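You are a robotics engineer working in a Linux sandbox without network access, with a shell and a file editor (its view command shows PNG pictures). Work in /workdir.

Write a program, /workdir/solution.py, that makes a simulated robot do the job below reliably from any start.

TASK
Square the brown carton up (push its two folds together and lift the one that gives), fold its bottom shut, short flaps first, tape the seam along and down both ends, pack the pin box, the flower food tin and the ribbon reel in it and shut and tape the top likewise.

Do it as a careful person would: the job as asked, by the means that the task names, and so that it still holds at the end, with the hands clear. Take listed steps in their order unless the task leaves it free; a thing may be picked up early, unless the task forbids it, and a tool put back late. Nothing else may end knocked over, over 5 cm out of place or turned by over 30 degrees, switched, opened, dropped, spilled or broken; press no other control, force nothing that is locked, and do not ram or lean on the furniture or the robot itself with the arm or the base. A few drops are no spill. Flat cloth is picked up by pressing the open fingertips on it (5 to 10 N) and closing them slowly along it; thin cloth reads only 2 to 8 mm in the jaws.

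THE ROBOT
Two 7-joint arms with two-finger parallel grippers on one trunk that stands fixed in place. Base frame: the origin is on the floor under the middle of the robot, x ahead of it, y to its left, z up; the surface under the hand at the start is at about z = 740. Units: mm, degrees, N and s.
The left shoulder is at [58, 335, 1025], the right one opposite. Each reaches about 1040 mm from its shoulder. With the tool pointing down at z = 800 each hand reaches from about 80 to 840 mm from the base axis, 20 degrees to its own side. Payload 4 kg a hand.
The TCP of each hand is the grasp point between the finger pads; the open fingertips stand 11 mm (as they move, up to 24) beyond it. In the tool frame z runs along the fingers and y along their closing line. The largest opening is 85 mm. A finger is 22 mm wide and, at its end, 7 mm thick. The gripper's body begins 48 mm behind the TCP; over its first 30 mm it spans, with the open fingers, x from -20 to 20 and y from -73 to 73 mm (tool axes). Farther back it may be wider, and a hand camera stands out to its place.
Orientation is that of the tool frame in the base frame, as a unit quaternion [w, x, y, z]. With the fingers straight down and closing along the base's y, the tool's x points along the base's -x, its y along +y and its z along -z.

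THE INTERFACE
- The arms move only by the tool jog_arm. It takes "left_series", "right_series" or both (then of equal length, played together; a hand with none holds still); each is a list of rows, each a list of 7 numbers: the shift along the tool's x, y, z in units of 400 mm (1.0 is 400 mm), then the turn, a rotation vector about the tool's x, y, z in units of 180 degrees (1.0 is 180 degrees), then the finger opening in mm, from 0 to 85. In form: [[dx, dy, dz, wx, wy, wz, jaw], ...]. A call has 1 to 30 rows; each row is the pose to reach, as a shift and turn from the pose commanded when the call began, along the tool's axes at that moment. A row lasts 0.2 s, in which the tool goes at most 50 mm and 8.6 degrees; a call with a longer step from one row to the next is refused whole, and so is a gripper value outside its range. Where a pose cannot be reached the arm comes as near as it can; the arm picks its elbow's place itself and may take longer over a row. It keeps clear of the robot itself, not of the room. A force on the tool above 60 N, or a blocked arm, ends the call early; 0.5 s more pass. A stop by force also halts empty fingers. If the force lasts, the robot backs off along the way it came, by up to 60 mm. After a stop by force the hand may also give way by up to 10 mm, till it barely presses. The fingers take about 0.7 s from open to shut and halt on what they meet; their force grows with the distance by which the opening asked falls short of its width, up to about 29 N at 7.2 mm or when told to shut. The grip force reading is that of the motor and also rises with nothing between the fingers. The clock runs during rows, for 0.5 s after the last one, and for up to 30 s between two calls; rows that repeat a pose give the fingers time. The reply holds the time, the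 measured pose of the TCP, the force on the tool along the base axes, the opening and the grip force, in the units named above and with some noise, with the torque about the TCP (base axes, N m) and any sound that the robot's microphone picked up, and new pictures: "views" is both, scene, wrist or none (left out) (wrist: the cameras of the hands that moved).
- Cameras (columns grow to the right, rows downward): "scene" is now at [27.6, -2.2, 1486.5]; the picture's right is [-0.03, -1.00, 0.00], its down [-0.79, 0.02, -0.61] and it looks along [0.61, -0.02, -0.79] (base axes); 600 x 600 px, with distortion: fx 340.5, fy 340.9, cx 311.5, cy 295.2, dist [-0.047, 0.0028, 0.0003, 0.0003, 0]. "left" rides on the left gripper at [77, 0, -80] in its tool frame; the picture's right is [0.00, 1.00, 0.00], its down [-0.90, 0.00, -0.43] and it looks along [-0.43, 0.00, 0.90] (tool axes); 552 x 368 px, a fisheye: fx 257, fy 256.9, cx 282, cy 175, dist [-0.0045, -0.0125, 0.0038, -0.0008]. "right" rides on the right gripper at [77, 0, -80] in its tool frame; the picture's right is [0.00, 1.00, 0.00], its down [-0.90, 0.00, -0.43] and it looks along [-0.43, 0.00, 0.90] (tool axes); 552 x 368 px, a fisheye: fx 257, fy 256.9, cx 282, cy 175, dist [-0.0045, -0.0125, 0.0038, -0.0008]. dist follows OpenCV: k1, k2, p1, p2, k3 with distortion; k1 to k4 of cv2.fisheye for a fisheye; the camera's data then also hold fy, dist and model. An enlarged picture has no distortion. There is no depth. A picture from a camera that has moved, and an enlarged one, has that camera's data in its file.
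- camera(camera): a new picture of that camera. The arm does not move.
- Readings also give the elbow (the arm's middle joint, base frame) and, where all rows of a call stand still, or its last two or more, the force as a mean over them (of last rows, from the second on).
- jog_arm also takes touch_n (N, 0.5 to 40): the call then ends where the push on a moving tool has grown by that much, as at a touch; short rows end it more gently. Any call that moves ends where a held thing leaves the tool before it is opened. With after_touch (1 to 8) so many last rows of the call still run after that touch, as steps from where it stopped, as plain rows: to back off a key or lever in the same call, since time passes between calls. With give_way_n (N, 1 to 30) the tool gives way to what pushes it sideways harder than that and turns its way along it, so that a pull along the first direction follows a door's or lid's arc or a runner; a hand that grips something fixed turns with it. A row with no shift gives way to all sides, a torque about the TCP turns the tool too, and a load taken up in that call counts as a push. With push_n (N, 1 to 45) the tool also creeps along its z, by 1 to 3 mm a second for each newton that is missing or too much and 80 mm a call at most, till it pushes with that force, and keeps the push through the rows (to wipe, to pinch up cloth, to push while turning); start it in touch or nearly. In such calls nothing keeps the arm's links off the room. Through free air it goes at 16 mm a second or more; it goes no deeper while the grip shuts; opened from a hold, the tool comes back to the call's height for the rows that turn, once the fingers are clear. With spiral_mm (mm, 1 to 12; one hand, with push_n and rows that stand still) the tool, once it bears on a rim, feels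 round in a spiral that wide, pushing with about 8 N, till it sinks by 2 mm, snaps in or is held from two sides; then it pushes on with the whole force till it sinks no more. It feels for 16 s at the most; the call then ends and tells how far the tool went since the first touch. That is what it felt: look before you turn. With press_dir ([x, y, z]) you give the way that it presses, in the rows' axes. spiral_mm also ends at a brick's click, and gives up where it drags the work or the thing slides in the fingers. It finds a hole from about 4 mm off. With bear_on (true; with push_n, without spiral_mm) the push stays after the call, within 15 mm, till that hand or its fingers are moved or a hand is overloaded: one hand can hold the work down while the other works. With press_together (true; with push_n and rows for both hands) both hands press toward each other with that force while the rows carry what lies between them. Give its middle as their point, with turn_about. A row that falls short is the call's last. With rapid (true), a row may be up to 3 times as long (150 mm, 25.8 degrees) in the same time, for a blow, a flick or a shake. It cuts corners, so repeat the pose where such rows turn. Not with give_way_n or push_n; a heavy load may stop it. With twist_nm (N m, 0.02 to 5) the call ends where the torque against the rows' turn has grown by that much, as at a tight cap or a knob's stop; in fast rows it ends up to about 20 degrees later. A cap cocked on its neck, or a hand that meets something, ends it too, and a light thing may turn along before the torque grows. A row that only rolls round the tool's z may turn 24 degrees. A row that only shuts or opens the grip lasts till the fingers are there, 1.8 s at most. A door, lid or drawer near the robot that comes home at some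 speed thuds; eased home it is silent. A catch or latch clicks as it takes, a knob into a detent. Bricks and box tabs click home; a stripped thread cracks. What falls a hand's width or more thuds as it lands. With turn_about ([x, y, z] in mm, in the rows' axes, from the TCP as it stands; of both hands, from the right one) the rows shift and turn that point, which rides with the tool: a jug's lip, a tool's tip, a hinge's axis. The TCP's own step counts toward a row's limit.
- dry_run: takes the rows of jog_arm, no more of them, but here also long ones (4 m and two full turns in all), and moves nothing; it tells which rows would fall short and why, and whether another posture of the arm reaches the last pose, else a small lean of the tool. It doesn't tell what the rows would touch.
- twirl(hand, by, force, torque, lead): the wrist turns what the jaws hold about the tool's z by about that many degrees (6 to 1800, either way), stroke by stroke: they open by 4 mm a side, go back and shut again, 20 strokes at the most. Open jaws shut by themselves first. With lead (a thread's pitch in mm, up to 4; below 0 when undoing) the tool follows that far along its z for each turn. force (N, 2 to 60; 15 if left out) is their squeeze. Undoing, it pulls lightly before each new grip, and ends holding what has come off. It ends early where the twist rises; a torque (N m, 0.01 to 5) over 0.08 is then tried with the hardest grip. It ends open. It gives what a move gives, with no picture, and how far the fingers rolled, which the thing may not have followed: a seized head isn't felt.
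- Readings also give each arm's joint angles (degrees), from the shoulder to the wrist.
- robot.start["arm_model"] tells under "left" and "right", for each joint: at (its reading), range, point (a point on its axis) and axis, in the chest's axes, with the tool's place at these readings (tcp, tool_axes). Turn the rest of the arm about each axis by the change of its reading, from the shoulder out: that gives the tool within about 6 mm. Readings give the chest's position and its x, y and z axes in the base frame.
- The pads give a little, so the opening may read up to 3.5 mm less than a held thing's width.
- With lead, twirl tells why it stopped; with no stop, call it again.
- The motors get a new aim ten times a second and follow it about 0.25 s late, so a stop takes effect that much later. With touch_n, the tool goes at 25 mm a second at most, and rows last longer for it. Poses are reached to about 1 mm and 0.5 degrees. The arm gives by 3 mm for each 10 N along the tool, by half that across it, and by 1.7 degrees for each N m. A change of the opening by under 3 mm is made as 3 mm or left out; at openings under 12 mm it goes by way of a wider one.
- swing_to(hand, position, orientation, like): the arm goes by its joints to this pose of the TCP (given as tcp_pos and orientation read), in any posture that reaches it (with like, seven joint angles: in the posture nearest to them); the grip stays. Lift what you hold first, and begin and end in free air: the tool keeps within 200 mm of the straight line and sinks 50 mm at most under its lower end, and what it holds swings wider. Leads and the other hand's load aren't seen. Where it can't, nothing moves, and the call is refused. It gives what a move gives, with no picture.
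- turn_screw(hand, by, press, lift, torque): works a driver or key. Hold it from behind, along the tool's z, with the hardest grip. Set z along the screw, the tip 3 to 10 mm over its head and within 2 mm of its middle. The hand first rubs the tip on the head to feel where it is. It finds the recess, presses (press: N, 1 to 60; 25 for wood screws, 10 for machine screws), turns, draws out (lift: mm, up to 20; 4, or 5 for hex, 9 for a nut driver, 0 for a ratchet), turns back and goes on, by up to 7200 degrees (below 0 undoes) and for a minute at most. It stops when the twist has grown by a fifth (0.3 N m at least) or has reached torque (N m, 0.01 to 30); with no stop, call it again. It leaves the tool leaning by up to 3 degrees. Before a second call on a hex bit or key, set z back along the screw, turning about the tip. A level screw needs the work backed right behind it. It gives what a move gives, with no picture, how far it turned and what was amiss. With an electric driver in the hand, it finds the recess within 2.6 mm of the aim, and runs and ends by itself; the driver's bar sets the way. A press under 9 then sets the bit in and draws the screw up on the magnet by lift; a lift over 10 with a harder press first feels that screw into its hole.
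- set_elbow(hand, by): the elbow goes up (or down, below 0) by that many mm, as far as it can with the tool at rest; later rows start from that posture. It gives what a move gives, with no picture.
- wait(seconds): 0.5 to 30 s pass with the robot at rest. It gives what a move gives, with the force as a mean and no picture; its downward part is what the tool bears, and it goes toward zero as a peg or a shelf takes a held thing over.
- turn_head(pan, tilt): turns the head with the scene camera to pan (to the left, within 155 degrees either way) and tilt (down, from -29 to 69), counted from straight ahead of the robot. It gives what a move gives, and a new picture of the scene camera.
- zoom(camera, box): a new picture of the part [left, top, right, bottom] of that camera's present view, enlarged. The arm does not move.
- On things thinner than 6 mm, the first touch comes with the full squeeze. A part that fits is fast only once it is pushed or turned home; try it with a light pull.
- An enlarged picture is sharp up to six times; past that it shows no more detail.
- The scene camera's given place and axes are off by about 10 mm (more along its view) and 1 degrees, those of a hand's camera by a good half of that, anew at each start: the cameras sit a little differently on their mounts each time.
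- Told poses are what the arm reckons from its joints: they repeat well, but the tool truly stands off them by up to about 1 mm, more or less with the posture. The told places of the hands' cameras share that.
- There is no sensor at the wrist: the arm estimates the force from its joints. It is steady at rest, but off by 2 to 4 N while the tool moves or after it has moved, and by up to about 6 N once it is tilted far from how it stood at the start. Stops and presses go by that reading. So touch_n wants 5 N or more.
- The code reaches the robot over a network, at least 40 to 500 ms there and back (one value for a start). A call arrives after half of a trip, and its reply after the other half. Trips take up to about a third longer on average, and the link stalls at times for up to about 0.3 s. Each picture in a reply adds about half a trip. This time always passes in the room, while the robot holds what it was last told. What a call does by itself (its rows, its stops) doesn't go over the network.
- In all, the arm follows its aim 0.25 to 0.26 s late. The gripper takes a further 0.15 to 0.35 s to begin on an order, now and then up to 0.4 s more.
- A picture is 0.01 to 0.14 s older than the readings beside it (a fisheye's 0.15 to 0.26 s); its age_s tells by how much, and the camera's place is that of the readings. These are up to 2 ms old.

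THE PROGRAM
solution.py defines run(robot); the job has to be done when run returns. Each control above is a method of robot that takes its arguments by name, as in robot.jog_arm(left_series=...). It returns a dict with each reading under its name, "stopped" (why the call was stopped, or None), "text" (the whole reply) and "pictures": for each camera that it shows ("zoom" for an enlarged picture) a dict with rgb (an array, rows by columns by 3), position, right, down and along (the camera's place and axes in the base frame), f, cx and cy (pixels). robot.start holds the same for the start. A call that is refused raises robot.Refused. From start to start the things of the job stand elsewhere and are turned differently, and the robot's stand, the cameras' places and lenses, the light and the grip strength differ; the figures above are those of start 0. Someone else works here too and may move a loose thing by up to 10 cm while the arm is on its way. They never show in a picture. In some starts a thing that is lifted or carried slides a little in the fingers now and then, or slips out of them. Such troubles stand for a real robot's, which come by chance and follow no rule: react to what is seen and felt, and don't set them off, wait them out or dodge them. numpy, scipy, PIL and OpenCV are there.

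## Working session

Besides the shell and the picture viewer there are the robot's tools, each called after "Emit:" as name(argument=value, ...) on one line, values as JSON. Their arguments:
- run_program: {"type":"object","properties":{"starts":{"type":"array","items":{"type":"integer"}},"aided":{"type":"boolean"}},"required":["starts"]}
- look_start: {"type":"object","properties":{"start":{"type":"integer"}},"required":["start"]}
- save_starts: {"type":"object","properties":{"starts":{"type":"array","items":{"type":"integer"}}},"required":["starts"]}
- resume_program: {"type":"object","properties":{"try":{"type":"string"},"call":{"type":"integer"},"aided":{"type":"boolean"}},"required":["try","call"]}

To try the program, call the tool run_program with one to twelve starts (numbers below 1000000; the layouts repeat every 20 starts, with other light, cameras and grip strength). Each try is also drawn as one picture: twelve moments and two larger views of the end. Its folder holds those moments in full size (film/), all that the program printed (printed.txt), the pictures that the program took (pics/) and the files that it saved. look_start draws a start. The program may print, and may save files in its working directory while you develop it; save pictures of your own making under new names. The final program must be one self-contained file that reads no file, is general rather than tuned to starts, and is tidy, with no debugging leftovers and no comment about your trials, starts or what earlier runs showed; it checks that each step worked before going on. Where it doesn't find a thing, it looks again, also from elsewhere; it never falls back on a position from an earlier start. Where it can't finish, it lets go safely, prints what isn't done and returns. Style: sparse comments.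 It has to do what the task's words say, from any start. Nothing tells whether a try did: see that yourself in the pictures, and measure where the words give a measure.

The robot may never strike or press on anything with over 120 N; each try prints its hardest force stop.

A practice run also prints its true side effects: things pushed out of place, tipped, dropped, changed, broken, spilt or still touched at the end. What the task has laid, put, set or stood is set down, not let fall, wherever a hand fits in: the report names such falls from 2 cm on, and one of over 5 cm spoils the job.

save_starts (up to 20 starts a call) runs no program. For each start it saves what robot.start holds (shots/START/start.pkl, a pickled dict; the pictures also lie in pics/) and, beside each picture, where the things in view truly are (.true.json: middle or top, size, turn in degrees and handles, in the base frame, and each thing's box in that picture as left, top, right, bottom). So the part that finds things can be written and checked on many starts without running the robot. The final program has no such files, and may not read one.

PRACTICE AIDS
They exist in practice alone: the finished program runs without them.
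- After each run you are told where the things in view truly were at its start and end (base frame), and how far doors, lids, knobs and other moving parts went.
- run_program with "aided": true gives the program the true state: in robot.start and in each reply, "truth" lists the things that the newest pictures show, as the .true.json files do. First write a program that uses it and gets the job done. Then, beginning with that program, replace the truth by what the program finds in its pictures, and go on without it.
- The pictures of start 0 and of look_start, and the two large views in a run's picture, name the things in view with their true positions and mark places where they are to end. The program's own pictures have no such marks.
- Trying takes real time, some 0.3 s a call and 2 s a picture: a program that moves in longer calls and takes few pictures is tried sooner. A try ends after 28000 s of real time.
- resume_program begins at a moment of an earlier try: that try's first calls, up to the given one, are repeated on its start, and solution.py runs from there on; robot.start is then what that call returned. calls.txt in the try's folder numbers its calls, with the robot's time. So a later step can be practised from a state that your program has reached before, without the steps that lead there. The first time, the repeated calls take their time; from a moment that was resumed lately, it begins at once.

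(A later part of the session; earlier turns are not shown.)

```bash
cd /workdir; cat dev/steps.py; cat dev/geo.py; cat solution.py
```

```text
from lib import *
T=740.
def stand(b,P,tag=''):
    O,R=snap2(b,P,130,tag); s=R[:,0]*A(1,1,0); s=unit(s*(-1 if s[0]>0 else 1))
    return O,s
def yaw_of(v): return np.degrees(np.arctan2(v[1],v[0]))
def spin(b,hand,p,yaw,j=None):
    """way points to tool-down at this yaw, going round the way that joint 7 allows"""
    now=yaw_of(-(b.R[hand][:,0]) if abs(b.R[hand][2,0])<.9 else np.cross(Z,b.R[hand][:,1]))
    now=(now+35)%360-35 if hand=='left' else (now-35)%-360+35
    n=int(abs(yaw-now)/90)+1
    return [(b.p[hand]+(p-b.p[hand])*k/n,down(now+(yaw-now)*k/n),j) for k in range(1,n+1)]
def turn(b,O,u,O1,yaw1):
    y0=yaw_of(u)
    def pose(t,dz=0,j=0):
        y=y0+(yaw1-y0)*t
        return O+(O1-O)*t+rot(Z,y)@X*101.8+Z*(118-8+dz),down(y-90),j
    b.path({'right':[(b.p['right']+Z*150,)],'left':[(b.p['left']+Z*150+Y*80,)]})
    b.path({'right':spin(b,'right',pose(0,60)[0],y0-90,40)+[pose(0,0,40)]}); b.grip('right',0); b.show('pinch')
    b.path({'right':[pose(t) for t in np.linspace(0,1,13)[1:]]},step=20); b.show('turned')
    b.grip('right',40); b.move('right',b.p['right']+Z*60)
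def short_flaps(b,O,s,rim,top=160):
    def pose(k,g,off=0):
        e=-SIDE[k]*s; lam=np.interp(g,[100,150],[15,10])
        f=Z*cos(g)-e*sin(g); n=e*cos(g)+Z*sin(g)
        return touch(frame(-Z*cos(lam)-e*sin(lam),x=e),0,A(*O[:2],rim)+e*100+f*48+n*(3.5+off),n)
    def go(l,**kw): b.path({k:[pose(k,*w) for w in l] for k in SIDE},**kw)
    ya=yaw_of(-s)
    b.path({k:spin(b,k,pose(k,0,25)[0]+Z*70,ya-(180 if k=='right' else 0),0) for k in SIDE})
    go([(0,20)]); b.show(); print(b.joints('left'),b.joints('right'))
    go([(g,) for g in range(0,top+1,8)],step=10,hold=3); b.show('short'); snap2(b,O,130)
    go([(g,) for g in range(top,60,-10)],step=12)
    b.path({k:[(b.p[k]+Z*80-SIDE[k]*s*50,)] for k in SIDE})
def long_flaps(b,O,s,rim):
    w=np.cross(Z,s)
    def pose(k,g,off=0):
        e=SIDE[k]*w; lam=42
        f=Z*cos(g)-e*sin(g); n=e*cos(g)+Z*sin(g)
        return touch(frame(-Z*cos(lam)-e*sin(lam),x=Z),0,A(*O[:2],rim+4)+e*70+f*np.interp(g,[0,90],[56,46])+n*(3.5+off),n)
    def go(l,**kw): b.path({k:[pose(k,*x) for x in l] for k in SIDE},**kw)
    b.path({k:[(b.p[k]+SIDE[k]*w*130,)] for k in SIDE})
    b.path({k:[(pose(k,0,40)[0]+Z*40,pose(k,0)[1]),pose(k,0,15)] for k in SIDE}); b.show()
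    go([(g,) for g in range(0,31,5)],step=6); b.show(30)
    go([(g,) for g in range(35,101,5)],step=6,hold=2); b.show('long'); snap2(b,O,130)
    go([(g,) for g in range(90,30,-10)],step=10)
    b.path({k:[(b.p[k]+Z*60+SIDE[k]*w*90,)] for k in SIDE})
def hold_pose(O,s,zt,dz,x=25):
    R=frame(-Z*cos(15)-s*sin(15),x=s)
    return touch(R,56,A(*O[:2],zt+dz)+s*x,Z)
def take_gun(b,c,yaw,ga=-48):
    a=rot(Z,yaw)@X; bb=np.cross(a,Z); P=A(c[0],c[1],768)+a*ga+bb*17
    b.path({'right':spin(b,'right',A(P[0],P[1],max(900,b.p['right'][2])),yaw-180,50)+[(P+Z*70,),(P,)]})
    b.grip('right',0); b.show('gun'); b.S['home']=(b.p['right'],b.R['right'])
    b.S['roller']=b.R['right'].T@(A(c[0],c[1],769)+a*141.5+bb*50.5-b.p['right'])
    b.move('right',P+Z*270,step=30); b.show('lifted')
def gun_pose(b,O,s,zt,x,z,al):
    a=-Z*cos(al)+s*sin(al); R=frame(-np.cross(Z,s),x=a)
    return A(*O[:2],zt+z)+s*x-R@b.S['roller'],R,0
def roller(b,O,s,zt):
    R=b.ori('right'); P=b.pos('right')+R@b.S['roller']-A(*O[:2],zt); w=np.cross(Z,s)
    F=b.force('right')+Z*3.6
    return f"roller x{P@s:.1f} w{P@w:.1f} z{P[2]:.1f} al{np.degrees(np.arctan2(R[:,0]@s,-R[2,0])):.1f} F s{F@s:.1f} w{F@w:.1f} z{F[2]:.1f} M{np.dot(b.r['right_moment'],w):.2f} jaw{b.width('right')} L{b.force('left')}"
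def gun_in_hand(b):
    b.truth={}; b.cam('right'); g=b.truth['red tape gun']; R=b.ori('right'); p=b.pos('right')
    c=R.T@(A(*g['centre'])-p); h=R.T@(A(*g['handles'][0])-p); v=c-h
    tau=np.degrees(np.arctan2(v[2],v[0]))
    return tau,c,g
def hang(s,al,tau):
    a=-Z*cos(al)+s*sin(al); w=np.cross(Z,s)
    return frame(-w*cos(tau)+a*sin(tau),x=a)
def gun_pose(b,O,s,zt,x,z,al):
    R=hang(s,al,b.S['tau'])
    return A(*O[:2],zt+z)+s*x-R@b.S['roller'],R,0
def true_grip(b):
    tau,c,g=gun_in_hand(b); a=A(cos(tau),0,sin(tau))
    b.S['tau']=tau; b.S['roller']=c+a*141.5+Y*50.5; print('tau',tau,c)
def set_gun(b,s,tau=-18):
    w=np.cross(Z,s); P=A(430,-150,1200)
    stop=P-Z*95-s*12-w*29; RL=frame(w*cos(10)-Z*sin(10),x=Z); pl=stop-RL[:,2]*ext(0)-w*2
    b.path({'right':[(A(450,-350,1100),down(yaw_of(w)-180)),(P,hang(s,0,45))],'left':[(pl-w*150,RL,0),(pl-w*60,)]}); b.show()
    b.path({'left':[(pl,)]})
    b.path({'right':[(P,hang(s,0,tau))]},turn=4,hold=2); b.show('set')
    b.path({'left':[(pl-w*100,)]}); true_grip(b)
def side_pose(O,s,zt,dz,x=0,lam=30):
    w=np.cross(Z,s); R=frame(-Z*cos(lam)+w*sin(lam),x=Z)
    R=frame(-Z*cos(lam)+w*sin(lam),x=-w)
    return touch(R,56,A(*O[:2],zt+dz)+s*x-w*52,Z)
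def roll(b,G,e,half,G1,e1,clear,tag=''):
    """G grip point, e squeeze axis (to the left)"""
    W=60;B=40
    def hands(G,e,az,gap):
        up=rot(e,az)@Z
        o={}
        for k,sg in SIDE.items():
            R=frame(sg*e*cos(B)-up*sin(B),x=up)
            o[k]=(G-sg*e*(half+gap)-R@A(11,0,ext(W)),R,W)
        return o
    def go(l,**kw): b.path({k:[w[k] for w in l] for k in SIDE},**kw)
    go([hands(G+Z*60,e,-55,55),hands(G,e,-55,25)]); b.show(); print(b.joints('left'),b.joints('right'))
    go([hands(G,e,-55,-4.5)],step=6,hold=2); b.show('squeezed')
    top=740+clear
    go([hands(A(*G[:2],top),e,-55,-4.5)],step=15)
    go([hands(A(*(G+(G1-G)*t)[:2],top),unit(e+(e1-e)*t),-55+90*t,-4.5) for t in (1/3,2/3,1)],step=20,turn=6); b.show('rolled')
    go([hands(G1+Z*10,e1,35,-4.5)],step=15); go([hands(G1,e1,35,-4.5)],step=4,hold=2); b.show('down'); print(b.joints('left'),b.joints('right'))
    go([hands(G1,e1,35,10)],step=4); go([hands(G1,e1,35,30),hands(G1+Z*60,e1,35,60)]); b.show()
import sys; sys.path.insert(0,'dev')
from lib import *
SH={'left':A(58,335,1025),'right':A(58,-335,1025)}
def geo(h,p,R):
    W=p-R[:,2]*310; d=W-SH[h]; D=np.linalg.norm(d)
    if D>735 or D<242: return D,999,W
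    n=d/D; a=(421**2-314**2+D*D)/(2*D); r=np.sqrt(421**2-a*a)
    up=unit(Z-n*n[2]); side=np.cross(n,up); best=999
    for sw in range(-80,81,10):
        E=SH[h]+n*a+r*(up*cos(sw)+side*sin(sw))
        best=min(best,np.degrees(np.arccos(unit(W-E)@R[:,2])))
    return D,best,W
def gunpose(roller,s,al,tau,ga=-70):
    a=-Z*cos(al)+s*sin(al); w=np.cross(Z,s); bb=np.cross(a,w)
    return roller+a*(ga-141.5)+bb*(17-50.5),frame(-w*cos(tau)+a*sin(tau),x=a)
if __name__=='__main__':
 for tau in (0,20,40):
  for yaw in (-120,-135,-150,-165,-180,150,135,120,105,90):
    o=''
    for cx,cy in ((520,-130),(520,-30)):
        s=rot(Z,yaw)@X; C=A(cx,cy,880)
        for x,z,al in ((-116,-55,35),(-116,-55,0),(0,12,-20),(116,-75,-55)):
            D,be,W=geo('right',*gunpose(C+s*x+Z*z,s,al,tau)); o+=' %3d/%3d'%(D,be)
        o+=' %s |'%W.round().astype(int)
    print(tau,yaw,o,flush=True)
import sys,time; sys.path.insert(0,'/workdir/dev')
from steps import *
def run(robot):
    b=Bot(robot)
    W=70; e=ext(W)
    def place():
        snap(b,A(520,-120,740)); c=b.truth['brown carton'] if 'brown carton' in b.truth else None
        return A(*c['centre'][:2],740),rot(Z,c['yaw'])@X
    C,u=A(515,-54,740),rot(Z,-87)@X
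    def lean(s,a): return frame(-Z*cos(a)+s*u*sin(a),x=-s*u)
    def tcp(c,R): return c-R@A(-11,0,e)
    def corner(hand): return b.pos(hand)+b.ori(hand)@A(-11,0,e)
    def rep():
        cl,cr=corner('left')-C,corner('right')-C
        return f"{np.linalg.norm(cr-cl):.1f}/{cl[2]:.1f},{cr[2]:.1f}/F{b.force('left')@u:.0f}"
    b.path({'left':spin(b,'left',C-u*110+Z*150,273,W),'right':spin(b,'right',C+u*250+Z*150,-267,W)})
    RL=lean(1,8); RR=lean(-1,15)
    b.path({'left':[(tcp(C-u*108+Z*12,RL),RL,W)],'right':[(tcp(C+u*248+Z*12,RR),RR,W)]},hold=2)
    for z in (3,0,-2,-4):
        b.path({'left':[(tcp(C-u*108+Z*z,RL),)],'right':[(tcp(C+u*248+Z*z,RR),)]},hold=3,step=3); print(z,rep(),b.force('left')[2],b.force('right')[2],corner('left')[2],corner('right')[2])
    b.path({k:[(b.p[k]+Z*20,)] for k in SIDE})
    for la,zl,ra,zr,d in ((8,3.3,15,8,22),(8,1.8,15,6,22),(8,4.8,15,10,22),(8,1.8,15,10,22),(8,4.8,15,6,22),(8,3.3,15,8,14),(8,3.3,15,4,22),(8,3.3,15,8,28)):
        RL=lean(1,la); RR=lean(-1,ra)
        L=C-u*100+Z*zl; Rr=C+u*240+Z*zr
        b.path({'left':[(tcp(L-u*9+Z*15,RL),RL,W),(tcp(L-u*8,RL),)],'right':[(tcp(Rr+u*9+Z*15,RR),RR,W),(tcp(Rr+u*8,RR),)]},hold=2)
        b.path({'left':[(tcp(L+u*d,RL),)],'right':[(tcp(Rr-u*d,RR),)]},hold=2,step=5); o=[rep()]
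        for z in (10,20):
            b.path({'left':[(b.p['left'],)],'right':[(tcp(Rr-u*d+Z*z,RR),)]},hold=2,step=2); o.append(rep())
        print((zl,zr,d),*o); b.truth={}
        b.zoom('scene',[200,200,450,450]); print('   ->',b.truth.get('left wall',{}).get('now'),b.truth.get('brown carton',{}).get('tilt'))
        b.path({'left':[(tcp(L+u*3,RL),)],'right':[(tcp(Rr-u*3+Z*20,RR),)]},step=5)
        b.path({'right':[(tcp(Rr-u*3,RR),)]},step=5)
        b.path({'left':[(tcp(L-u*9,RL),)],'right':[(tcp(Rr+u*9,RR),)]},step=5)
        b.truth={}; b.zoom('scene',[200,200,450,450]); c=b.truth.get('brown carton'); print('   back',b.truth.get('left wall',{}).get('now'),c and c['centre'])
        if c: C,u=A(*c['centre'][:2],740),rot(Z,c['yaw'])@X
```

```bash
cd /workdir; ls runs/013_start2 runs/035_start0 runs/033_start2 | head -80; for r in 013 014 015 016; do echo "=== $r"; cat runs/${r}_start2/solution.py 2>/dev/null; done
```

```text
runs/013_start2:
calls.txt
film
film.png
pics
printed.txt
solution.py
state_25.3.pkl
state_29.1.pkl
state_32.5.pkl
state_35.3.pkl
state_37.5.pkl
state_39.3.pkl
state_42.6.pkl
state_44.6.pkl
state_48.2.pkl
state_52.2.pkl
state_53.6.pkl
state_60.8.pkl
state_62.5.pkl
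state_67.1.pkl
state_72.1.pkl
state_73.5.pkl

runs/033_start2:
calls.txt
film
film.png
pics
printed.txt
solution.py
state_239.1.pkl
state_240.4.pkl
state_243.2.pkl
state_244.7.pkl
state_247.7.pkl
state_251.1.pkl
state_254.0.pkl
state_259.9.pkl
state_261.9.pkl
state_264.8.pkl
state_267.0.pkl
state_269.0.pkl
state_270.8.pkl
state_272.5.pkl
state_274.3.pkl
state_277.3.pkl
state_279.1.pkl
state_281.6.pkl
state_283.4.pkl
state_284.8.pkl
state_286.5.pkl
state_288.7.pkl
state_292.1.pkl
state_294.8.pkl
state_297.8.pkl

runs/035_start0:
calls.txt
film
film.png
log.pkl
pics
printed.txt
solution.py
state_10.4.pkl
state_12.8.pkl
state_15.1.pkl
state_21.3.pkl
state_24.8.pkl
state_28.1.pkl
state_31.1.pkl
state_33.5.pkl
state_34.8.pkl
state_36.0.pkl
state_37.2.pkl
state_41.4.pkl
state_42.5.pkl
state_44.7.pkl
state_6.6.pkl
=== 013
import sys,time; sys.path.insert(0,'/workdir/dev')
from lib import *
def run(robot):
    b=Bot(robot); t0=time.time()
    u=rot(Z,-99)@X; C=A(565,-100,740); h=np.cross(Z,u)
    W=70; e=ext(W)
    def lean(s,a): return frame(-Z*np.cos(np.radians(a))+s*u*np.sin(np.radians(a)),x=-s*u)
    def tcp(c,R): return c-R@A(-11,0,e)
    RL=lean(1,8); RR=lean(-1,15); L=C-u*100+Z*3.3; Rr=C+u*240+Z*8
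    b.p={'left':tcp(L+u*22,RL),'right':tcp(Rr-u*22+Z*20,RR)}; b.R={'left':RL,'right':RR}; b.jaw={'left':W,'right':W}
    def pose(a):
        d=np.interp(a,[10,20,30,45,90],[22,13,9,6,4])
        t=np.radians(a); la=np.interp(a,[25,75],[8,33]); RL=lean(1,la)
        zl=22*np.sin(np.radians(la))+.7
        return (tcp(C-u*(100-d+np.interp(a,[10,60,90,110],[0,2,4,9]))+Z*zl,RL),RL),(tcp(C+u*(100+140*np.cos(t)+4*np.sin(t)-d)+Z*(3.5+140*np.sin(t)-np.interp(a,[30,75],[0,12])),RR),RR)
    def go(l):
        w=[pose(a) for a in l]
        b.path({'left':[x[0] for x in w],'right':[x[1] for x in w]},hold=2,step=8,turn=3); b.show(str(l[-1]))
    P=C+u*30+Z*70
    go([15,20,25,30]); snap(b,P)
    go([40,50,60]); snap(b,P)
    go([70,80,90]); snap(b,P)
    b.path({'right':[(pose(a)[1][0]+u*12,) for a in (80,70,60,50)]},step=15,hold=2); snap(b,P,tag='rel')
    a0=b.truth['left wall']['now']; c=b.truth['brown carton']; C=A(*c['centre'][:2],740)
    R=lean(-1,0)
    def top(a,dz): t=np.radians(a); return C+u*(100+140*np.cos(t)-25)+Z*(7.7+140*np.sin(t)+e+dz)
    b.path({'right':[(b.p['right']+u*20,),(top(a0,25)+u*70,R),(top(a0,10),)]})
    b.move('right',top(a0,-1.5),step=4,hold=2); b.show('press')
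    b.path({'right':[(top(a,-1.5),) for a in np.arange(a0,88,3)]},hold=2); b.show('88'); snap(b,P)
    b.move('left',b.p['left']-u*110+Z*100,lean(1,20))
    for am in (110,120):
        b.path({'right':[(top(a,-1.5),) for a in np.arange(88,am+1,2)]},hold=2); b.show(str(am)); snap(b,P)
        b.path({'right':[(top(a,-1.5),) for a in np.arange(am,87,-2)]},hold=2); b.show('back')
        b.move('right',top(88,15),hold=2); snap(b,P,tag='rel')
        a0=b.truth['left wall']['now']
        if am==110:
            b.path({'right':[(top(a0,10),),(top(a0,-1.5),)]+[(top(a,-1.5),) for a in np.arange(a0,88,3)]},step=8)
=== 014
import sys,time; sys.path.insert(0,'/workdir/dev')
from lib import *
def run(robot):
    b=Bot(robot); t0=time.time()
    u=rot(Z,-99)@X; C=A(565,-101,740); h=np.cross(Z,u)
    def lean(s,a): return frame(-Z*np.cos(np.radians(a))+s*u*np.sin(np.radians(a)),x=-s*u)
    def vee(a,back=0,dz=0):
        t=np.radians(a); r=35
        F=C+u*(100+140*np.cos(t))+Z*(3.8+140*np.sin(t)+dz)
        z=-(u*np.cos(t/2)+Z*np.sin(t/2))
        w=2*(r*np.sin(t/2)+3.9*np.cos(t/2))
        tip=F+z*(r*np.cos(t/2)-3.9*np.sin(t/2)-back)
        return tip-z*ext(w),frame(z,x=h),w
    P=C+u*0+Z*70
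    b.path({'right':[(C+u*300+Z*230,),(C+u*300+Z*230,frame(-Z,x=h)),vee(38,50)]}); b.show(); snap(b,P)
    b.path({'right':[vee(38,0)]},step=8); b.show()
    def arc(a0,a1,back=-1.5):
        b.path({'right':[vee(a,back) for a in np.linspace(a0,a1,int(abs(a1-a0)/4)+2)]},hold=2); b.show(str(a1))
    arc(38,90); snap(b,P); b.take(robot.wait(seconds=20)); b.show()
    arc(90,30,0); b.path({'right':[vee(30,30)]}); snap(b,P,tag='rel')
    a0=b.truth['left wall']['now']
    b.path({'right':[vee(a0,30),vee(a0,0)]},step=10)
    arc(a0,90)
    b.move('left',b.p['left']-u*130+Z*180,lean(1,20))
    arc(90,125,-2); snap(b,P); arc(125,55,-1); b.path({'right':[vee(55,30)]}); snap(b,P,tag='rel')
=== 015
import sys,time; sys.path.insert(0,'/workdir/dev')
from lib import *
def run(robot):
    b=Bot(robot); t0=time.time()
    u=rot(Z,-99)@X; C=A(566,-102,740); h=np.cross(Z,u)
    def lean(s,a): return frame(-Z*np.cos(np.radians(a))+s*u*np.sin(np.radians(a)),x=-s*u)
    def vee(a,back=0,dz=0):
        t=np.radians(a); r=35
        F=C+u*(100+140*np.cos(t))+Z*(3.8+140*np.sin(t)+dz)
        z=-(u*np.cos(t/2)+Z*np.sin(t/2))
        w=2*(r*np.sin(t/2)+3.9*np.cos(t/2))
        tip=F+z*(r*np.cos(t/2)-3.9*np.sin(t/2)-back)
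        return tip-z*ext(w),frame(z,x=h),w
    P=C+u*0+Z*70
    def arc(a0,a1,dz):
        b.path({'right':[vee(a,0,dz) for a in np.linspace(a0,a1,int(abs(a1-a0)/3)+2)]},hold=3); b.show(str(a1))
    for dz in (-4,-6,-8):
        b.path({'right':[vee(90,0,dz)]},hold=3); b.show(dz)
        if b.force('right')[2]>10: break
    b.move('left',b.p['left']-u*130+Z*180,lean(1,20))
    arc(90,105,dz); snap(b,P); arc(105,125,dz+2); snap(b,P)
    for a in (110,100,90,80):
        arc(a+10,a,3); snap(b,P)
    b.path({'right':[vee(80,30)]},step=3); snap(b,P,tag='rel')
=== 016
import sys,time; sys.path.insert(0,'/workdir/dev')
from lib import *
def run(robot):
    b=Bot(robot); t0=time.time()
    u=rot(Z,-99)@X; C=A(567,-101,740); h=np.cross(Z,u)
    def vee(a,back=0,dz=0):
        t=np.radians(a); r=35
        F=C+u*(100+140*np.cos(t))+Z*(3.8+140*np.sin(t)+dz)
        z=-(u*np.cos(t/2)+Z*np.sin(t/2))
        w=2*(r*np.sin(t/2)+3.9*np.cos(t/2))
        tip=F+z*(r*np.cos(t/2)-3.9*np.sin(t/2)-back)
        return tip-z*ext(w),frame(z,x=h),w
    P=C+u*0+Z*70
    def arc(a0,a1,dz):
        b.path({'right':[vee(a,0,dz) for a in np.linspace(a0,a1,int(abs(a1-a0)/3)+2)]},hold=3); b.show(str(a1))
    arc(125,140,-6); snap(b,P); print(b.truth['left wall']['now'])
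    arc(140,110,-6); arc(110,90,-6); snap(b,P)
    b.path({'right':[vee(90,25)]},step=4); snap(b,P,tag='rel'); print(b.truth['left wall']['now'])
    b.path({'right':[vee(90,150)]})
    b.take(robot.wait(seconds=10)); snap(b,P,tag='rel'); print(b.truth['left wall']['now'])
    for k,v in b.truth.items():
        if 'pivot' in v: d=np.array(v['pivot'])-A(*b.truth['brown carton']['centre'][:2],740); c=np.array(v['centre'])-A(*b.truth['brown carton']['centre'][:2],740); print(k,A(d@u,d@h,d[2]),A(c@u,c@h,c[2]))
```

View /workdir/start0/pics/000_scene.png

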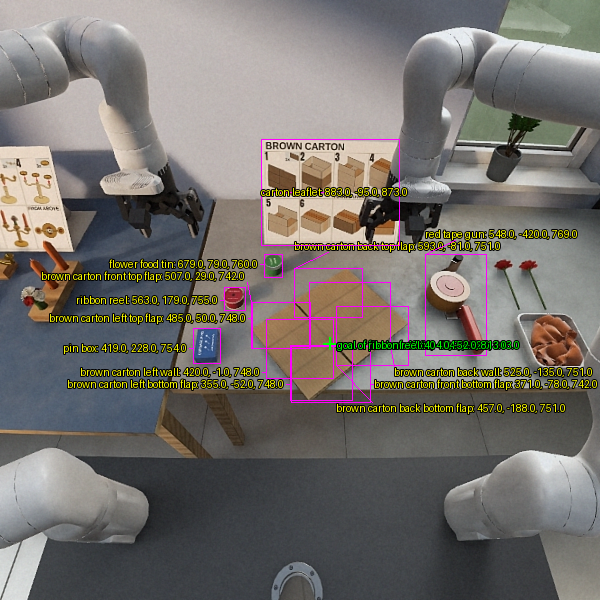

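```bash
cd /workdir; for r in 017 028 030 033 034; do echo "=== $r"; cat runs/${r}_start2/solution.py 2>/dev/null; done; echo === 035; cat runs/035_start0/solution.py
```

```text
=== 017
import sys,time; sys.path.insert(0,'/workdir/dev')
from lib import *
SIDE={'left':-1,'right':1}
def run(robot):
    b=Bot(robot)
    O,R0=snap2(b,A(567,-107,810)); u,h,d=R0.T
    W=60; B=40
    e=d*cos(55)-h*sin(55)
    loc={k:R0.T@frame(-s*u*cos(B)-e*sin(B),x=e) for k,s in SIDE.items()}
    g=A(0,0,25)
    def hands(G,R,gap):
        return {k:(G+R[:,0]*s*(103.7+gap)-R@loc[k]@A(11,0,ext(W)),R@loc[k],W) for k,s in SIDE.items()}
    def go(l,**kw): b.path({k:[w[k] for w in l] for k in SIDE},**kw)
    G=O+R0@g
    b.path({k:[(A(b.p[k][0],b.p[k][1],1000),down(-s*180)),(A(500,G[1]-s*250,1000),down(-s*90))] for k,s in SIDE.items()},turn=8); b.show()
    print(b.joints('left'),b.joints('right'))
    go([hands(G+Z*80,R0,50),hands(G,R0,25)]); b.show()
    go([hands(G,R0,-4.5)],step=6,hold=2); b.show(); snap2(b,O)
    Rf=frame(Z,x=-Y); Gm=A(520,-130,740+175)
    go([hands(G+Z*40,R0,-4.5)],step=15); b.show();  snap2(b,O)
    go([hands(Gm,rot(-Y,-a)@Rf,-4.5) for a in (0,30,60,90)],step=20,turn=6); b.show(); snap2(b,Gm,130)
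    R1=rot(-Y,-90)@Rf
    go([hands(A(520,-130,740+122+10),R1,-4.5)],step=15); go([hands(A(520,-130,740+122),R1,-4.5)],step=4,hold=2); b.show(); snap2(b,A(500,-130,860),130)
    print(b.joints('left'),b.joints('right'))
    go([hands(A(520,-130,740+122),R1,10)],step=4); go([hands(A(520,-130,740+122),R1,60)]); b.show(); snap2(b,A(500,-130,860),130)
=== 028
import sys,time; sys.path.insert(0,'/workdir/dev')
from steps import *
def run(robot):
    b=Bot(robot); P=A(500,-130,880); zt=915.5
    O,s=stand(b,P); b.S['O'],b.S['s']=O,s
    take_gun(b,(536,-480),8)
    set_gun(b,s)
    def go(l,tag='',**kw):
        b.path({'right':[gun_pose(b,O,s,zt,*w) for w in l]},**{'hold':2,**kw}); print(tag,l[-1],roller(b,O,s,zt),flush=True)
    go([(-145,80,5),(-135,-55,5)]); print(b.joints('right'))
    b.path({'left':[hold_pose(O,s,zt,85),hold_pose(O,s,zt,55)]})
    b.path({'left':[hold_pose(O,s,zt,-10)]},step=6,hold=3); b.show('hold'); stand(b,P)
    for x in (-118,-114,-111,-108):
        go([(x,-55,5)],step=3)
    for z in (-45,-30,-15):
        go([(-108,z,5)],step=3)
    true_grip(b); stand(b,P)
=== 030
import sys,time; sys.path.insert(0,'/workdir/dev')
from steps import *
def run(robot):
    b=Bot(robot); P=A(500,-130,880); zt=915.5
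    O,s=b.S['O'],b.S['s']; w=np.cross(Z,s)
    def go(l,tag='',**kw):
        b.path({'right':[gun_pose(b,O,s,zt,*w) for w in l]},**{'hold':2,'step':4,'turn':3,**kw}); print(tag,l[-1],roller(b,O,s,zt).split(' L')[0],flush=True)
    for p in ((-110,-5,-8),(-107,4,-12),(-101,10,-15),(-92,10.5,-18),(-82,10.5,-20),(-70,10.5,-20),(-55,10.5,-20)):
        go([p],step=3)
    true_grip(b); stand(b,P)
=== 033
import sys,time; sys.path.insert(0,'/workdir/dev')
from steps import *
def run(robot):
    b=Bot(robot); P=A(500,-130,880); zt=915.5
    O,s=b.S['O'],b.S['s']; w=np.cross(Z,s); print(O,s,b.S['roller'],b.S['tau'])
    def go(l,tag='',**kw):
        b.path({'right':[gun_pose(b,O,s,zt,*w) for w in l]},**{'hold':2,'step':4,'turn':3,**kw}); print(tag,l[-1],roller(b,O,s,zt),flush=True)
    def tr():
        tau,c,g=gun_in_hand(b); print('   tau %.1f'%tau,c,g['yaw'],g['tilt'],g['centre'],g['handles'])
    go([(-52,9,-20)])
    b.path({'left':[(b.p['left']+Z*40,),(b.p['left']+Z*60-w*170,)]},step=20); b.show('off')
    go([(-48,9,-20)]); go([(0,9,-25)],step=8); go([(50,9,-35)],step=8); go([(90,9,-45)],step=8); tr()
    stand(b,P)
    R=frame(-Z*cos(25)+w*sin(25),x=-w)
    hp=lambda dz: touch(R,56,A(*O[:2],zt+dz)-s*30,Z)
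    b.path({'left':[(hp(40)[0]-w*150,R,56),hp(30),hp(5)]}); b.path({'left':[hp(-10)]},step=4,hold=2); b.show('hold')
    for p in ((103,9,-52),(109,6,-56),(111.5,0,-58),(111.5,-10,-58),(111.5,-20,-58),(111.5,-30,-58)):
        go([p],step=4)
    tr()
    for p in ((111.5,-30,-66),(111.5,-40,-66),(111.5,-40,-74),(111.5,-50,-74),(109,-50,-74),(109,-60,-74)):
        go([p],step=4)
    tr()
    for p in ((130,-60,-70),(160,-10,-58),(180,30,-50)):
        go([p],step=8)
    b.path({'left':[(b.p['left']+Z*40,),(b.p['left']+Z*60-w*170,)],'right':[(b.p['right'],),(b.p['right']+w*150-s*50,)]},step=20); b.show('off')
    stand(b,P)
=== 034
import sys,time; sys.path.insert(0,'/workdir/dev')
from steps import *
def run(robot):
    b=Bot(robot); P=A(500,-130,880); zt=915.5
    O,s=b.S['O'],b.S['s']; w=np.cross(Z,s)
    p,R=b.S['home']
    b.path({'right':[(A(400,-350,1100),hang(s,-70,20)),(p+Z*200,R),(p+Z*110,)]}); b.show(); print(gun_in_hand(b)[:2])
    b.path({'right':[(p+Z*2,)]},step=10,hold=2); b.show(); print(gun_in_hand(b))
    b.grip('right',45); b.path({'right':[(p+Z*150,)]})
    # far wall
    pc,Rc=cam_pose(O-s*230+Z*180-w*60,O-s*100+Z*30,A(0,1,0)*0+np.cross(s,Z)*-1)
    b.path({'left':spin(b,'left',A(620,60,1000),90,60)+[(O-s*170-w*130+Z*110,frame(-Z*.8+w*.6+s*.1,x=-s))]}); b.show(); b.cam('left')
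    b.path({'left':[(A(500,150,1000),down(90))],'right':[(A(500,-400,1000),down(-90))]})
    O,R=snap2(b,P,130)
    e=R[:,2]*np.sign(R[1,2])
    roll(b,O,e,73.7,A(500,-130,740+103.5),Y,172)
    O,R=snap2(b,P,130)
    e=R[:,2]*np.sign(R[1,2])
    roll(b,O,e,73.7,A(500,-130,740+54.5),Y,130)
    b.path({'left':[(A(500,150,1000),down(90))],'right':[(A(500,-400,1000),down(-90))]})
    O,R=snap2(b,P,130); print(O,R); print({k:(v['centre'],v.get('pivot')) for k,v in b.truth.items() if 'centre' in v})
=== 035
import sys,time; sys.path.insert(0,'/workdir/dev')
from steps import *
def run(robot):
    b=Bot(robot); sc=robot.start['pictures']['scene']; log=[]
    c=b.truth['brown carton']; C=A(*c['centre'][:2],740); y0=c['yaw']
    def z(P,half,tag):
        b.truth={}; p=zoom_at(b,'scene',sc,P,half)
        log.append(dict(tag=tag,cam=p,truth=dict(b.truth),r={k:v for k,v in b.r.items() if k.startswith(('left_','right_'))}))
        pickle.dump(log,open('log.pkl','wb'))
    b.path({'left':spin(b,'left',A(450,300,1000),180,0),'right':spin(b,'right',A(450,-450,1050),-180,0)})
    z(A(550,-130,740),150,'all'); z(C+rot(Z,y0)@X*70,85,'flat')
    for l,r in ((A(620,130,850),A(620,-300,850)),(A(420,60,850),A(420,-250,850)),(A(480,100,1000),A(480,-250,1000))):
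        b.path({'left':[(l,)],'right':[(r,)]},hold=2); b.show()
        z(l-Z*10,50,'left'); z(r-Z*10,50,'right')
    P=A(450,0,1000); v=unit(P-sc['position'])
    b.path({'right':[(A(450,-450,1050),)],'left':[(A(450,100,1000),down(90),58),(P-Y*100,frame(-Y,x=-v))]},hold=2); b.show(); z(P,90,'gx')
    b.path({'left':[(P-Y*100,frame(-Y,y=v*np.sign(np.cross(v,-Y)[2])))]},hold=2); b.show(); z(P,90,'gy')
    b.path({'left':[(A(450,100,1000),down(90),0)]})
    def hands(C,yaw,dz):
        u=rot(Z,yaw)@X; o={}
        for k,uu,zz in (('left',-75,8.5),('right',200,12)):
            R=frame(-Z*cos(12)+SIDE[k]*Y*sin(12),x=SIDE[k]*Y)
            o[k]=touch(R,0,C+u*uu+Z*(zz+dz),Z)
        return o
    def go(l,**kw): b.path({k:[w[k] for w in l] for k in SIDE},**kw)
    b.path({'right':spin(b,'right',A(480,-250,950),-90,0)})
    go([hands(C,y0,60),hands(C,y0,5)],hold=2); b.show()
    for dz in (0,-2,-4):
        go([hands(C,y0,dz)],step=3,hold=2); b.show(dz)
    C1=A(520,-60,740)
    go([hands(C+(C1-C)*t,y0+(-90-y0)*t,-4) for t in np.linspace(0,1,9)[1:]],step=12,hold=2); b.show('dragged')
    go([hands(C1,-90,100)]); b.path({'left':[(A(450,300,1000),)],'right':[(A(450,-450,1050),)]})
    z(C1-Y*70,85,'flat'); print(angles(b),b.truth['left wall']['now'])
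```

```bash
cd /workdir; for r in 028 030 033 034; do echo "=== $r"; cut -c1-230 runs/${r}_start2/printed.txt | head -70; done
```

```text
=== 028
state /workdir/runs/022_start2/state_169.2.pkl
      lw=89 lbf=87 rbf=88 fbf=47 bbf=46 ltf=0 rtf=0 ftf=1 btf=0 O[ 486 -113  861] u[99 16  0] h[   0    0 -100]
[177] gun | r [ 491 -504  769] F[-0.3 -0.8  1.3] w22
[180] lifted | r [ 492 -504 1038] F[ 0.  -0.9 -2.8] w22
[184]  | l [ 424  -36 1110] F[ 2.  -4.  -5.1] w0 | r [ 431 -150 1201] F[ 1.1 -1.1 -2.8] w22
[190] set | r [ 432 -152 1200] F[-1.3 -3.  -4.2] w22
tau -17.27961061896323 [ 40.1 -16.7 -10.2]
 (-135, -55, 5) roller x-134.7 w1.1 z-55.5 al5.3 F s1.5 w-0.7 z0.9 M-0.15 jaw22.1 L[ 3.  -5.1 -4.4]
[-16.   77.5 -30.9  54.3 -70.7  94.1 -61.5]
[203] hold | l [ 457 -120  934] F[ 1.2 -0.4 11.5] w58
      lw=89 lbf=90 rbf=90 fbf=89 bbf=90 ltf=0 ftf=2 btf=0 O[ 486 -114  861] u[99 16  0] h[   0    0 -100]
 (-118, -55, 5) roller x-117.6 w1.5 z-55.1 al5.2 F s1.7 w-1.0 z1.8 M-0.15 jaw22.1 L[ 1.2 -0.3 11.3]
 (-114, -55, 5) roller x-115.5 w0.5 z-55.2 al4.6 F s-0.3 w-0.5 z1.0 M0.27 jaw22.1 L[ 1.1 -0.2 11.4]
 (-111, -55, 5) roller x-114.6 w0.2 z-55.2 al4.2 F s-2.0 w-0.8 z1.4 M0.53 jaw22.1 L[ 1.  -0.2 11.4]
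 (-108, -55, 5) roller x-113.4 w0.4 z-55.5 al3.8 F s-2.7 w-0.5 z1.8 M0.71 jaw22.1 L[ 0.9 -0.2 11.4]
  ! heard: rip
 (-108, -45, 5) roller x-112.3 w0.8 z-45.4 al3.9 F s-1.9 w-0.1 z0.2 M0.66 jaw22.4 L[ 0.9 -0.2 11.3]
 (-108, -30, 5) roller x-112.3 w1.7 z-30.2 al3.9 F s-1.9 w-0.2 z-0.1 M0.61 jaw22.4 L[ 0.8 -0.1 11.4]
 (-108, -15, 5) roller x-112.2 w1.6 z-15.6 al3.9 F s-1.1 w-0.1 z0.1 M0.59 jaw22.4 L[ 0.8 -0.2 11.4]
tau -16.99595444429213 [ 40.8 -17.9  -9.5]
      lw=89 lbf=90 rbf=90 fbf=89 bbf=90 ltf=0 ftf=1 btf=0 O[ 486 -114  861] u[99 16  0] h[   0    0 -100]
=== 030
state /workdir/runs/028_start2/state_216.7.pkl
  ! heard: rip
 (-110, -5, -8) roller x-112.5 w0.7 z-4.4 al-8.5 F s-1.3 w0.3 z0.2 M0.49 jaw22.1
 (-107, 4, -12) roller x-109.4 w-0.1 z5.2 al-12.6 F s-3.0 w0.5 z2.3 M0.54 jaw22.1
  ! heard: rip
 (-101, 10, -15) roller x-102.9 w-0.1 z11.1 al-15.3 F s-2.6 w1.5 z3.0 M0.35 jaw22.1
 (-92, 10.5, -18) roller x-96.6 w0.4 z14.5 al-19.2 F s-2.9 w0.4 z9.2 M0.71 jaw22.1
 (-82, 10.5, -20) roller x-83.3 w-0.8 z15.3 al-20.5 F s0.1 w-1.7 z10.0 M0.25 jaw22.1
  ! heard: rip
 (-70, 10.5, -20) roller x-71.3 w-0.9 z15.5 al-20.5 F s-0.1 w-1.4 z10.8 M0.43 jaw22.1
  ! heard: rip
 (-55, 10.5, -20) roller x-56.1 w-0.6 z15.5 al-20.5 F s-0.0 w-0.7 z9.1 M0.34 jaw22.1
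tau -13.48219506330911 [ 45.6 -18.3 -13.2]
      lw=89 lbf=90 rbf=90 fbf=90 bbf=90 ltf=0 ftf=1 btf=0 O[ 485 -113  861] u[99 16  0] h[   0    0 -100]
=== 033
state /workdir/runs/030_start2/state_236.0.pkl
[ 485.6 -113.4  861. ] [-1.  -0.2  0. ] [183.2  32.2 -46.2] -13.48219506330911
 (-52, 9, -20) roller x-52.0 w0.3 z10.0 al-19.8 F s0.7 w-0.5 z4.9 M0.13 jaw22.1 L[ 1.4  0.  11.3]
  ! stopped in row 3 (left hand): the held thing left the tool; the commanded pose is now the measured one
[243] off | l [429  49 986] F[ 0.3 -1.2  0.6] w55
 (-48, 9, -20) roller x-48.6 w0.0 z10.5 al-20.2 F s1.9 w-0.0 z4.3 M-0.01 jaw22.1 L[ 0.  -0.9  0. ]
  ! heard: rip, rip
 (0, 9, -25) roller x-1.6 w0.5 z10.5 al-25.5 F s-0.6 w0.6 z4.6 M-0.02 jaw22.1 L[ 0.  -0.9  0. ]
  ! heard: rip, rip
 (50, 9, -35) roller x47.5 w-0.6 z10.8 al-35.8 F s1.1 w-0.3 z5.1 M-0.08 jaw22.1 L[ 0.2 -0.7  0. ]
  ! heard: rip, rip
 (90, 9, -45) roller x88.9 w-0.1 z10.1 al-45.4 F s0.8 w0.5 z7.5 M0.51 jaw22.1 L[ 0.2 -0.7  0. ]
   tau -13.9 [ 46.  -17.5 -13.4] 9.0 90 [333.0, -138.0, 1060.0] [[255.0, -150.0, 1113.0]]
      lw=89 lbf=90 rbf=90 fbf=90 bbf=90 ltf=0 ftf=0 btf=0 O[ 485 -113  861] u[99 16  0] h[   0    0 -100]
[262] hold | l [ 514 -101  936] F[ 1.   0.5 12.6] w56
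 (103, 9, -52) roller x106.9 w0.1 z5.3 al-50.8 F s2.0 w-0.4 z1.3 M-0.53 jaw22.1 L[ 1.2  0.2 12.5]
 (109, 6, -56) roller x111.4 w-0.5 z2.6 al-54.9 F s0.6 w0.1 z2.4 M-0.31 jaw22.1 L[ 1.1  0.3 12.6]
 (111.5, 0, -58) roller x113.5 w-0.7 z-2.2 al-57.2 F s4.0 w0.2 z2.5 M-0.41 jaw22.1 L[ 1.2  0.2 12.5]
 (111.5, -10, -58) roller x113.6 w-0.9 z-12.9 al-57.0 F s4.0 w0.4 z1.7 M-0.61 jaw22.1 L[ 1.2  0.2 12.5]
 (111.5, -20, -58) roller x113.5 w-1.1 z-22.5 al-57.2 F s2.6 w-0.3 z1.8 M-0.55 jaw22.1 L[ 1.2  0.2 12.5]
 (111.5, -30, -58) roller x113.5 w-0.7 z-32.7 al-57.1 F s3.7 w0.6 z2.3 M-0.60 jaw22.1 L[ 1.2  0.2 12.5]
   tau -13.6 [ 45.2 -16.7 -13. ] 9.0 90 [282.0, -146.0, 1001.0] [[196.0, -160.0, 1038.0]]
 (111.5, -30, -66) roller x113.2 w0.7 z-33.2 al-64.9 F s2.0 w-0.8 z1.9 M-0.49 jaw22.1 L[ 1.3  0.2 12.5]
 (111.5, -40, -66) roller x113.2 w-0.6 z-42.7 al-65.2 F s3.5 w-0.4 z2.3 M-0.41 jaw22.1 L[ 1.4  0.1 12.4]
  ! heard: rip
 (111.5, -40, -74) roller x113.3 w-0.1 z-42.7 al-73.3 F s5.2 w1.1 z2.6 M-0.56 jaw22.1 L[ 1.3  0.  12.5]
 (111.5, -50, -74) roller x113.4 w-0.0 z-52.6 al-73.3 F s4.1 w0.9 z3.1 M-0.45 jaw22.1 L[ 1.4  0.  12.4]
 (109, -50, -74) roller x112.6 w-0.1 z-53.4 al-72.9 F s7.5 w1.2 z3.0 M-0.77 jaw22.1 L[ 2.3 -0.3 12.4]
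 (109, -60, -74) roller x112.2 w-0.7 z-63.4 al-72.9 F s8.2 w1.1 z2.5 M-0.84 jaw22.1 L[ 2.5 -0.4 12.3]
   tau -13.3 [ 45.7 -16.3 -12.6] 9.0 90 [255.0, -149.0, 940.0] [[162.0, -164.0, 952.0]]
 (130, -60, -70) roller x128.7 w-0.6 z-59.7 al-70.3 F s0.5 w0.7 z0.4 M-0.35 jaw22.1 L[ 2.3 -0.4 12.4]
 (160, -10, -58) roller x159.4 w-1.8 z-10.2 al-58.2 F s1.4 w0.5 z-0.7 M-0.32 jaw22.1 L[ 2.2 -0.1 12.4]
  ! heard: snap
 (180, 30, -50) roller x179.1 w-1.1 z30.0 al-50.5 F s1.6 w0.6 z0.4 M-0.29 jaw22.1 L[ 2.1  0.  12.4]
[298] off | l [488  67 987] F[ 2.3 -1.5  0. ] w55 | r [ 258 -300 1091] F[-1.2  1.6 -1.7] w22
      lw=89 lbf=90 rbf=90 fbf=90 bbf=90 ltf=0 ftf=0 btf=0 O[ 485 -114  861] u[99 17  0] h[   0    0 -100]
=== 034
state /workdir/runs/033_start2/state_297.8.pkl
[303]  | r [ 491 -504  877] F[-3.6 -2.4 -2.8] w22
(np.float64(33.840723419059394), array([ 56.1, -17.9,  29.4]))
[307]  | r [ 492 -503  771] F[ 0.6 -1.1 -0.4] w22
(np.float64(1.91263649687204), array([ 55.1, -17.2,   0.9]), {'name': 'red tape gun', 'centre': [544.0, -478.0, 771.0], 'size': [307.0, 125.0, 58.0], 'yaw': 8.0, 'tilt': 1, 'foot_top_z': [739.0, 803.0], 'handles': [[454.0, -508.0,
  ! left hand out of reach, approached as far as the arm can: row 1 (row 1: joint 6, 7 at its end (1 is at the shoulder); short by 3.0 mm and 4.0 degrees)
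[312]  | l [489  66 987] F[ 1.5 -0.9 -1.6] w55
      lw=89 lbf=90 rbf=90 fbf=90 bbf=90 rtf=0 ftf=0 btf=0 O[ 485 -114  861] u[99 17  0] h[   0    0 -100]
  ! left hand out of reach, approached as far as the arm can: row 10 (row 10: joint 4 at its end (1 is at the shoulder); short by 15.0 mm and 7.0 degrees)
[322]  | l [462  46 932] F[ 3.6 -3.2 -0.8] w60 | r [ 507 -262  923] F[-1.4 -0.6  0. ] w61
[-23.7  72.1 -87.9 144.9 145.7  69.6 -36.8] [-74.2  77.8 -77.7 118.2  11.5  22.6 142.4]
[327] squeezed | l [466 -22 865] F[1.9 6.5 3.9] w62 | r [ 499 -208  864] F[-1.  -8.1  5.5] w60
[333] rolled | l [503 -36 914] F[ 0.8  6.7 -3.2] w61 | r [ 503 -226  914] F[ 0.  -9.2  1.2] w59
[337] down | l [505 -37 849] F[0.8 4.6 1.6] w61 | r [ 503 -226  846] F[-0.3 -8.8  4.3] w60
[-17.6  97.2 -96.7  77.3  47.1  64.9  24.6] [-34.9  68.2 -43.7  77.4  -9.1  76.2  80.5]
  ! stopped in row 3 (left hand): the held thing left the tool; the commanded pose is now the measured one
[341]  | l [502  25 907] F[ 3.2 -3.  -5. ] w60 | r [ 502 -286  907] F[0.3 0.  1.6] w59
      lw=89 lbf=89 rbf=89 fbf=90 bbf=90 ltf=0 rtf=0 ftf=1 btf=0 O[ 500 -132  844] u[   0    2 -100] h[-100    1    0]
[345]  | l [497 -11 848] F[ 4.1 -2.6 -0.9] w60 | r [ 495 -252  844] F[-3.  -0.6 -0.9] w59
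[-27.6 106.4 -86.9 132.6 159.8  56.4   0.1] [-74.1  85.9 -66.  129.8  14.4  -2.4 148.7]
[347] squeezed | l [499 -37 849] F[ 3.2  4.7 -1.9] w60 | r [ 496 -227  845] F[-3.4 -8.7 -0.5] w59
[353] rolled | l [504 -36 872] F[ 1.7  3.5 -4.5] w60 | r [ 502 -225  872] F[-1.  -7.1  2. ] w59
[356] down | l [503 -36 797] F[ 1.6  4.6 -2.9] w60 | r [ 502 -225  797] F[ 0.1 -7.9  1.4] w59
[ -16.6  106.3 -102.5   76.3   57.7   69.1   23.2] [-32.2  71.2 -37.6  77.1 -11.4  73.4  86. ]
[360]  | l [502  25 858] F[ 1.4 -3.1 -2.6] w60 | r [ 502 -286  858] F[1.4 1.2 0.1] w59
      lw=89 lbf=89 rbf=89 fbf=90 bbf=90 ltf=0 rtf=0 ftf=1 btf=0 O[ 500 -130  792] u[-100    0    0] h[  0   0 100]
[ 500.  -130.5  792. ] [[-1.  0. -0.]
 [-0. -0.  1.]
 [-0.  1.  0.]]
{'brown carton': ([500.0, -202.0, 792.0], None), 'pin box': ([639.0, 122.0, 754.0], None), 'flower food tin': ([490.0, 107.0, 760.0], None), 'ribbon reel': ([401.0, 127.0, 755.0], None), 'front top flap': ([500.0, -201.0, 879.0], 
```

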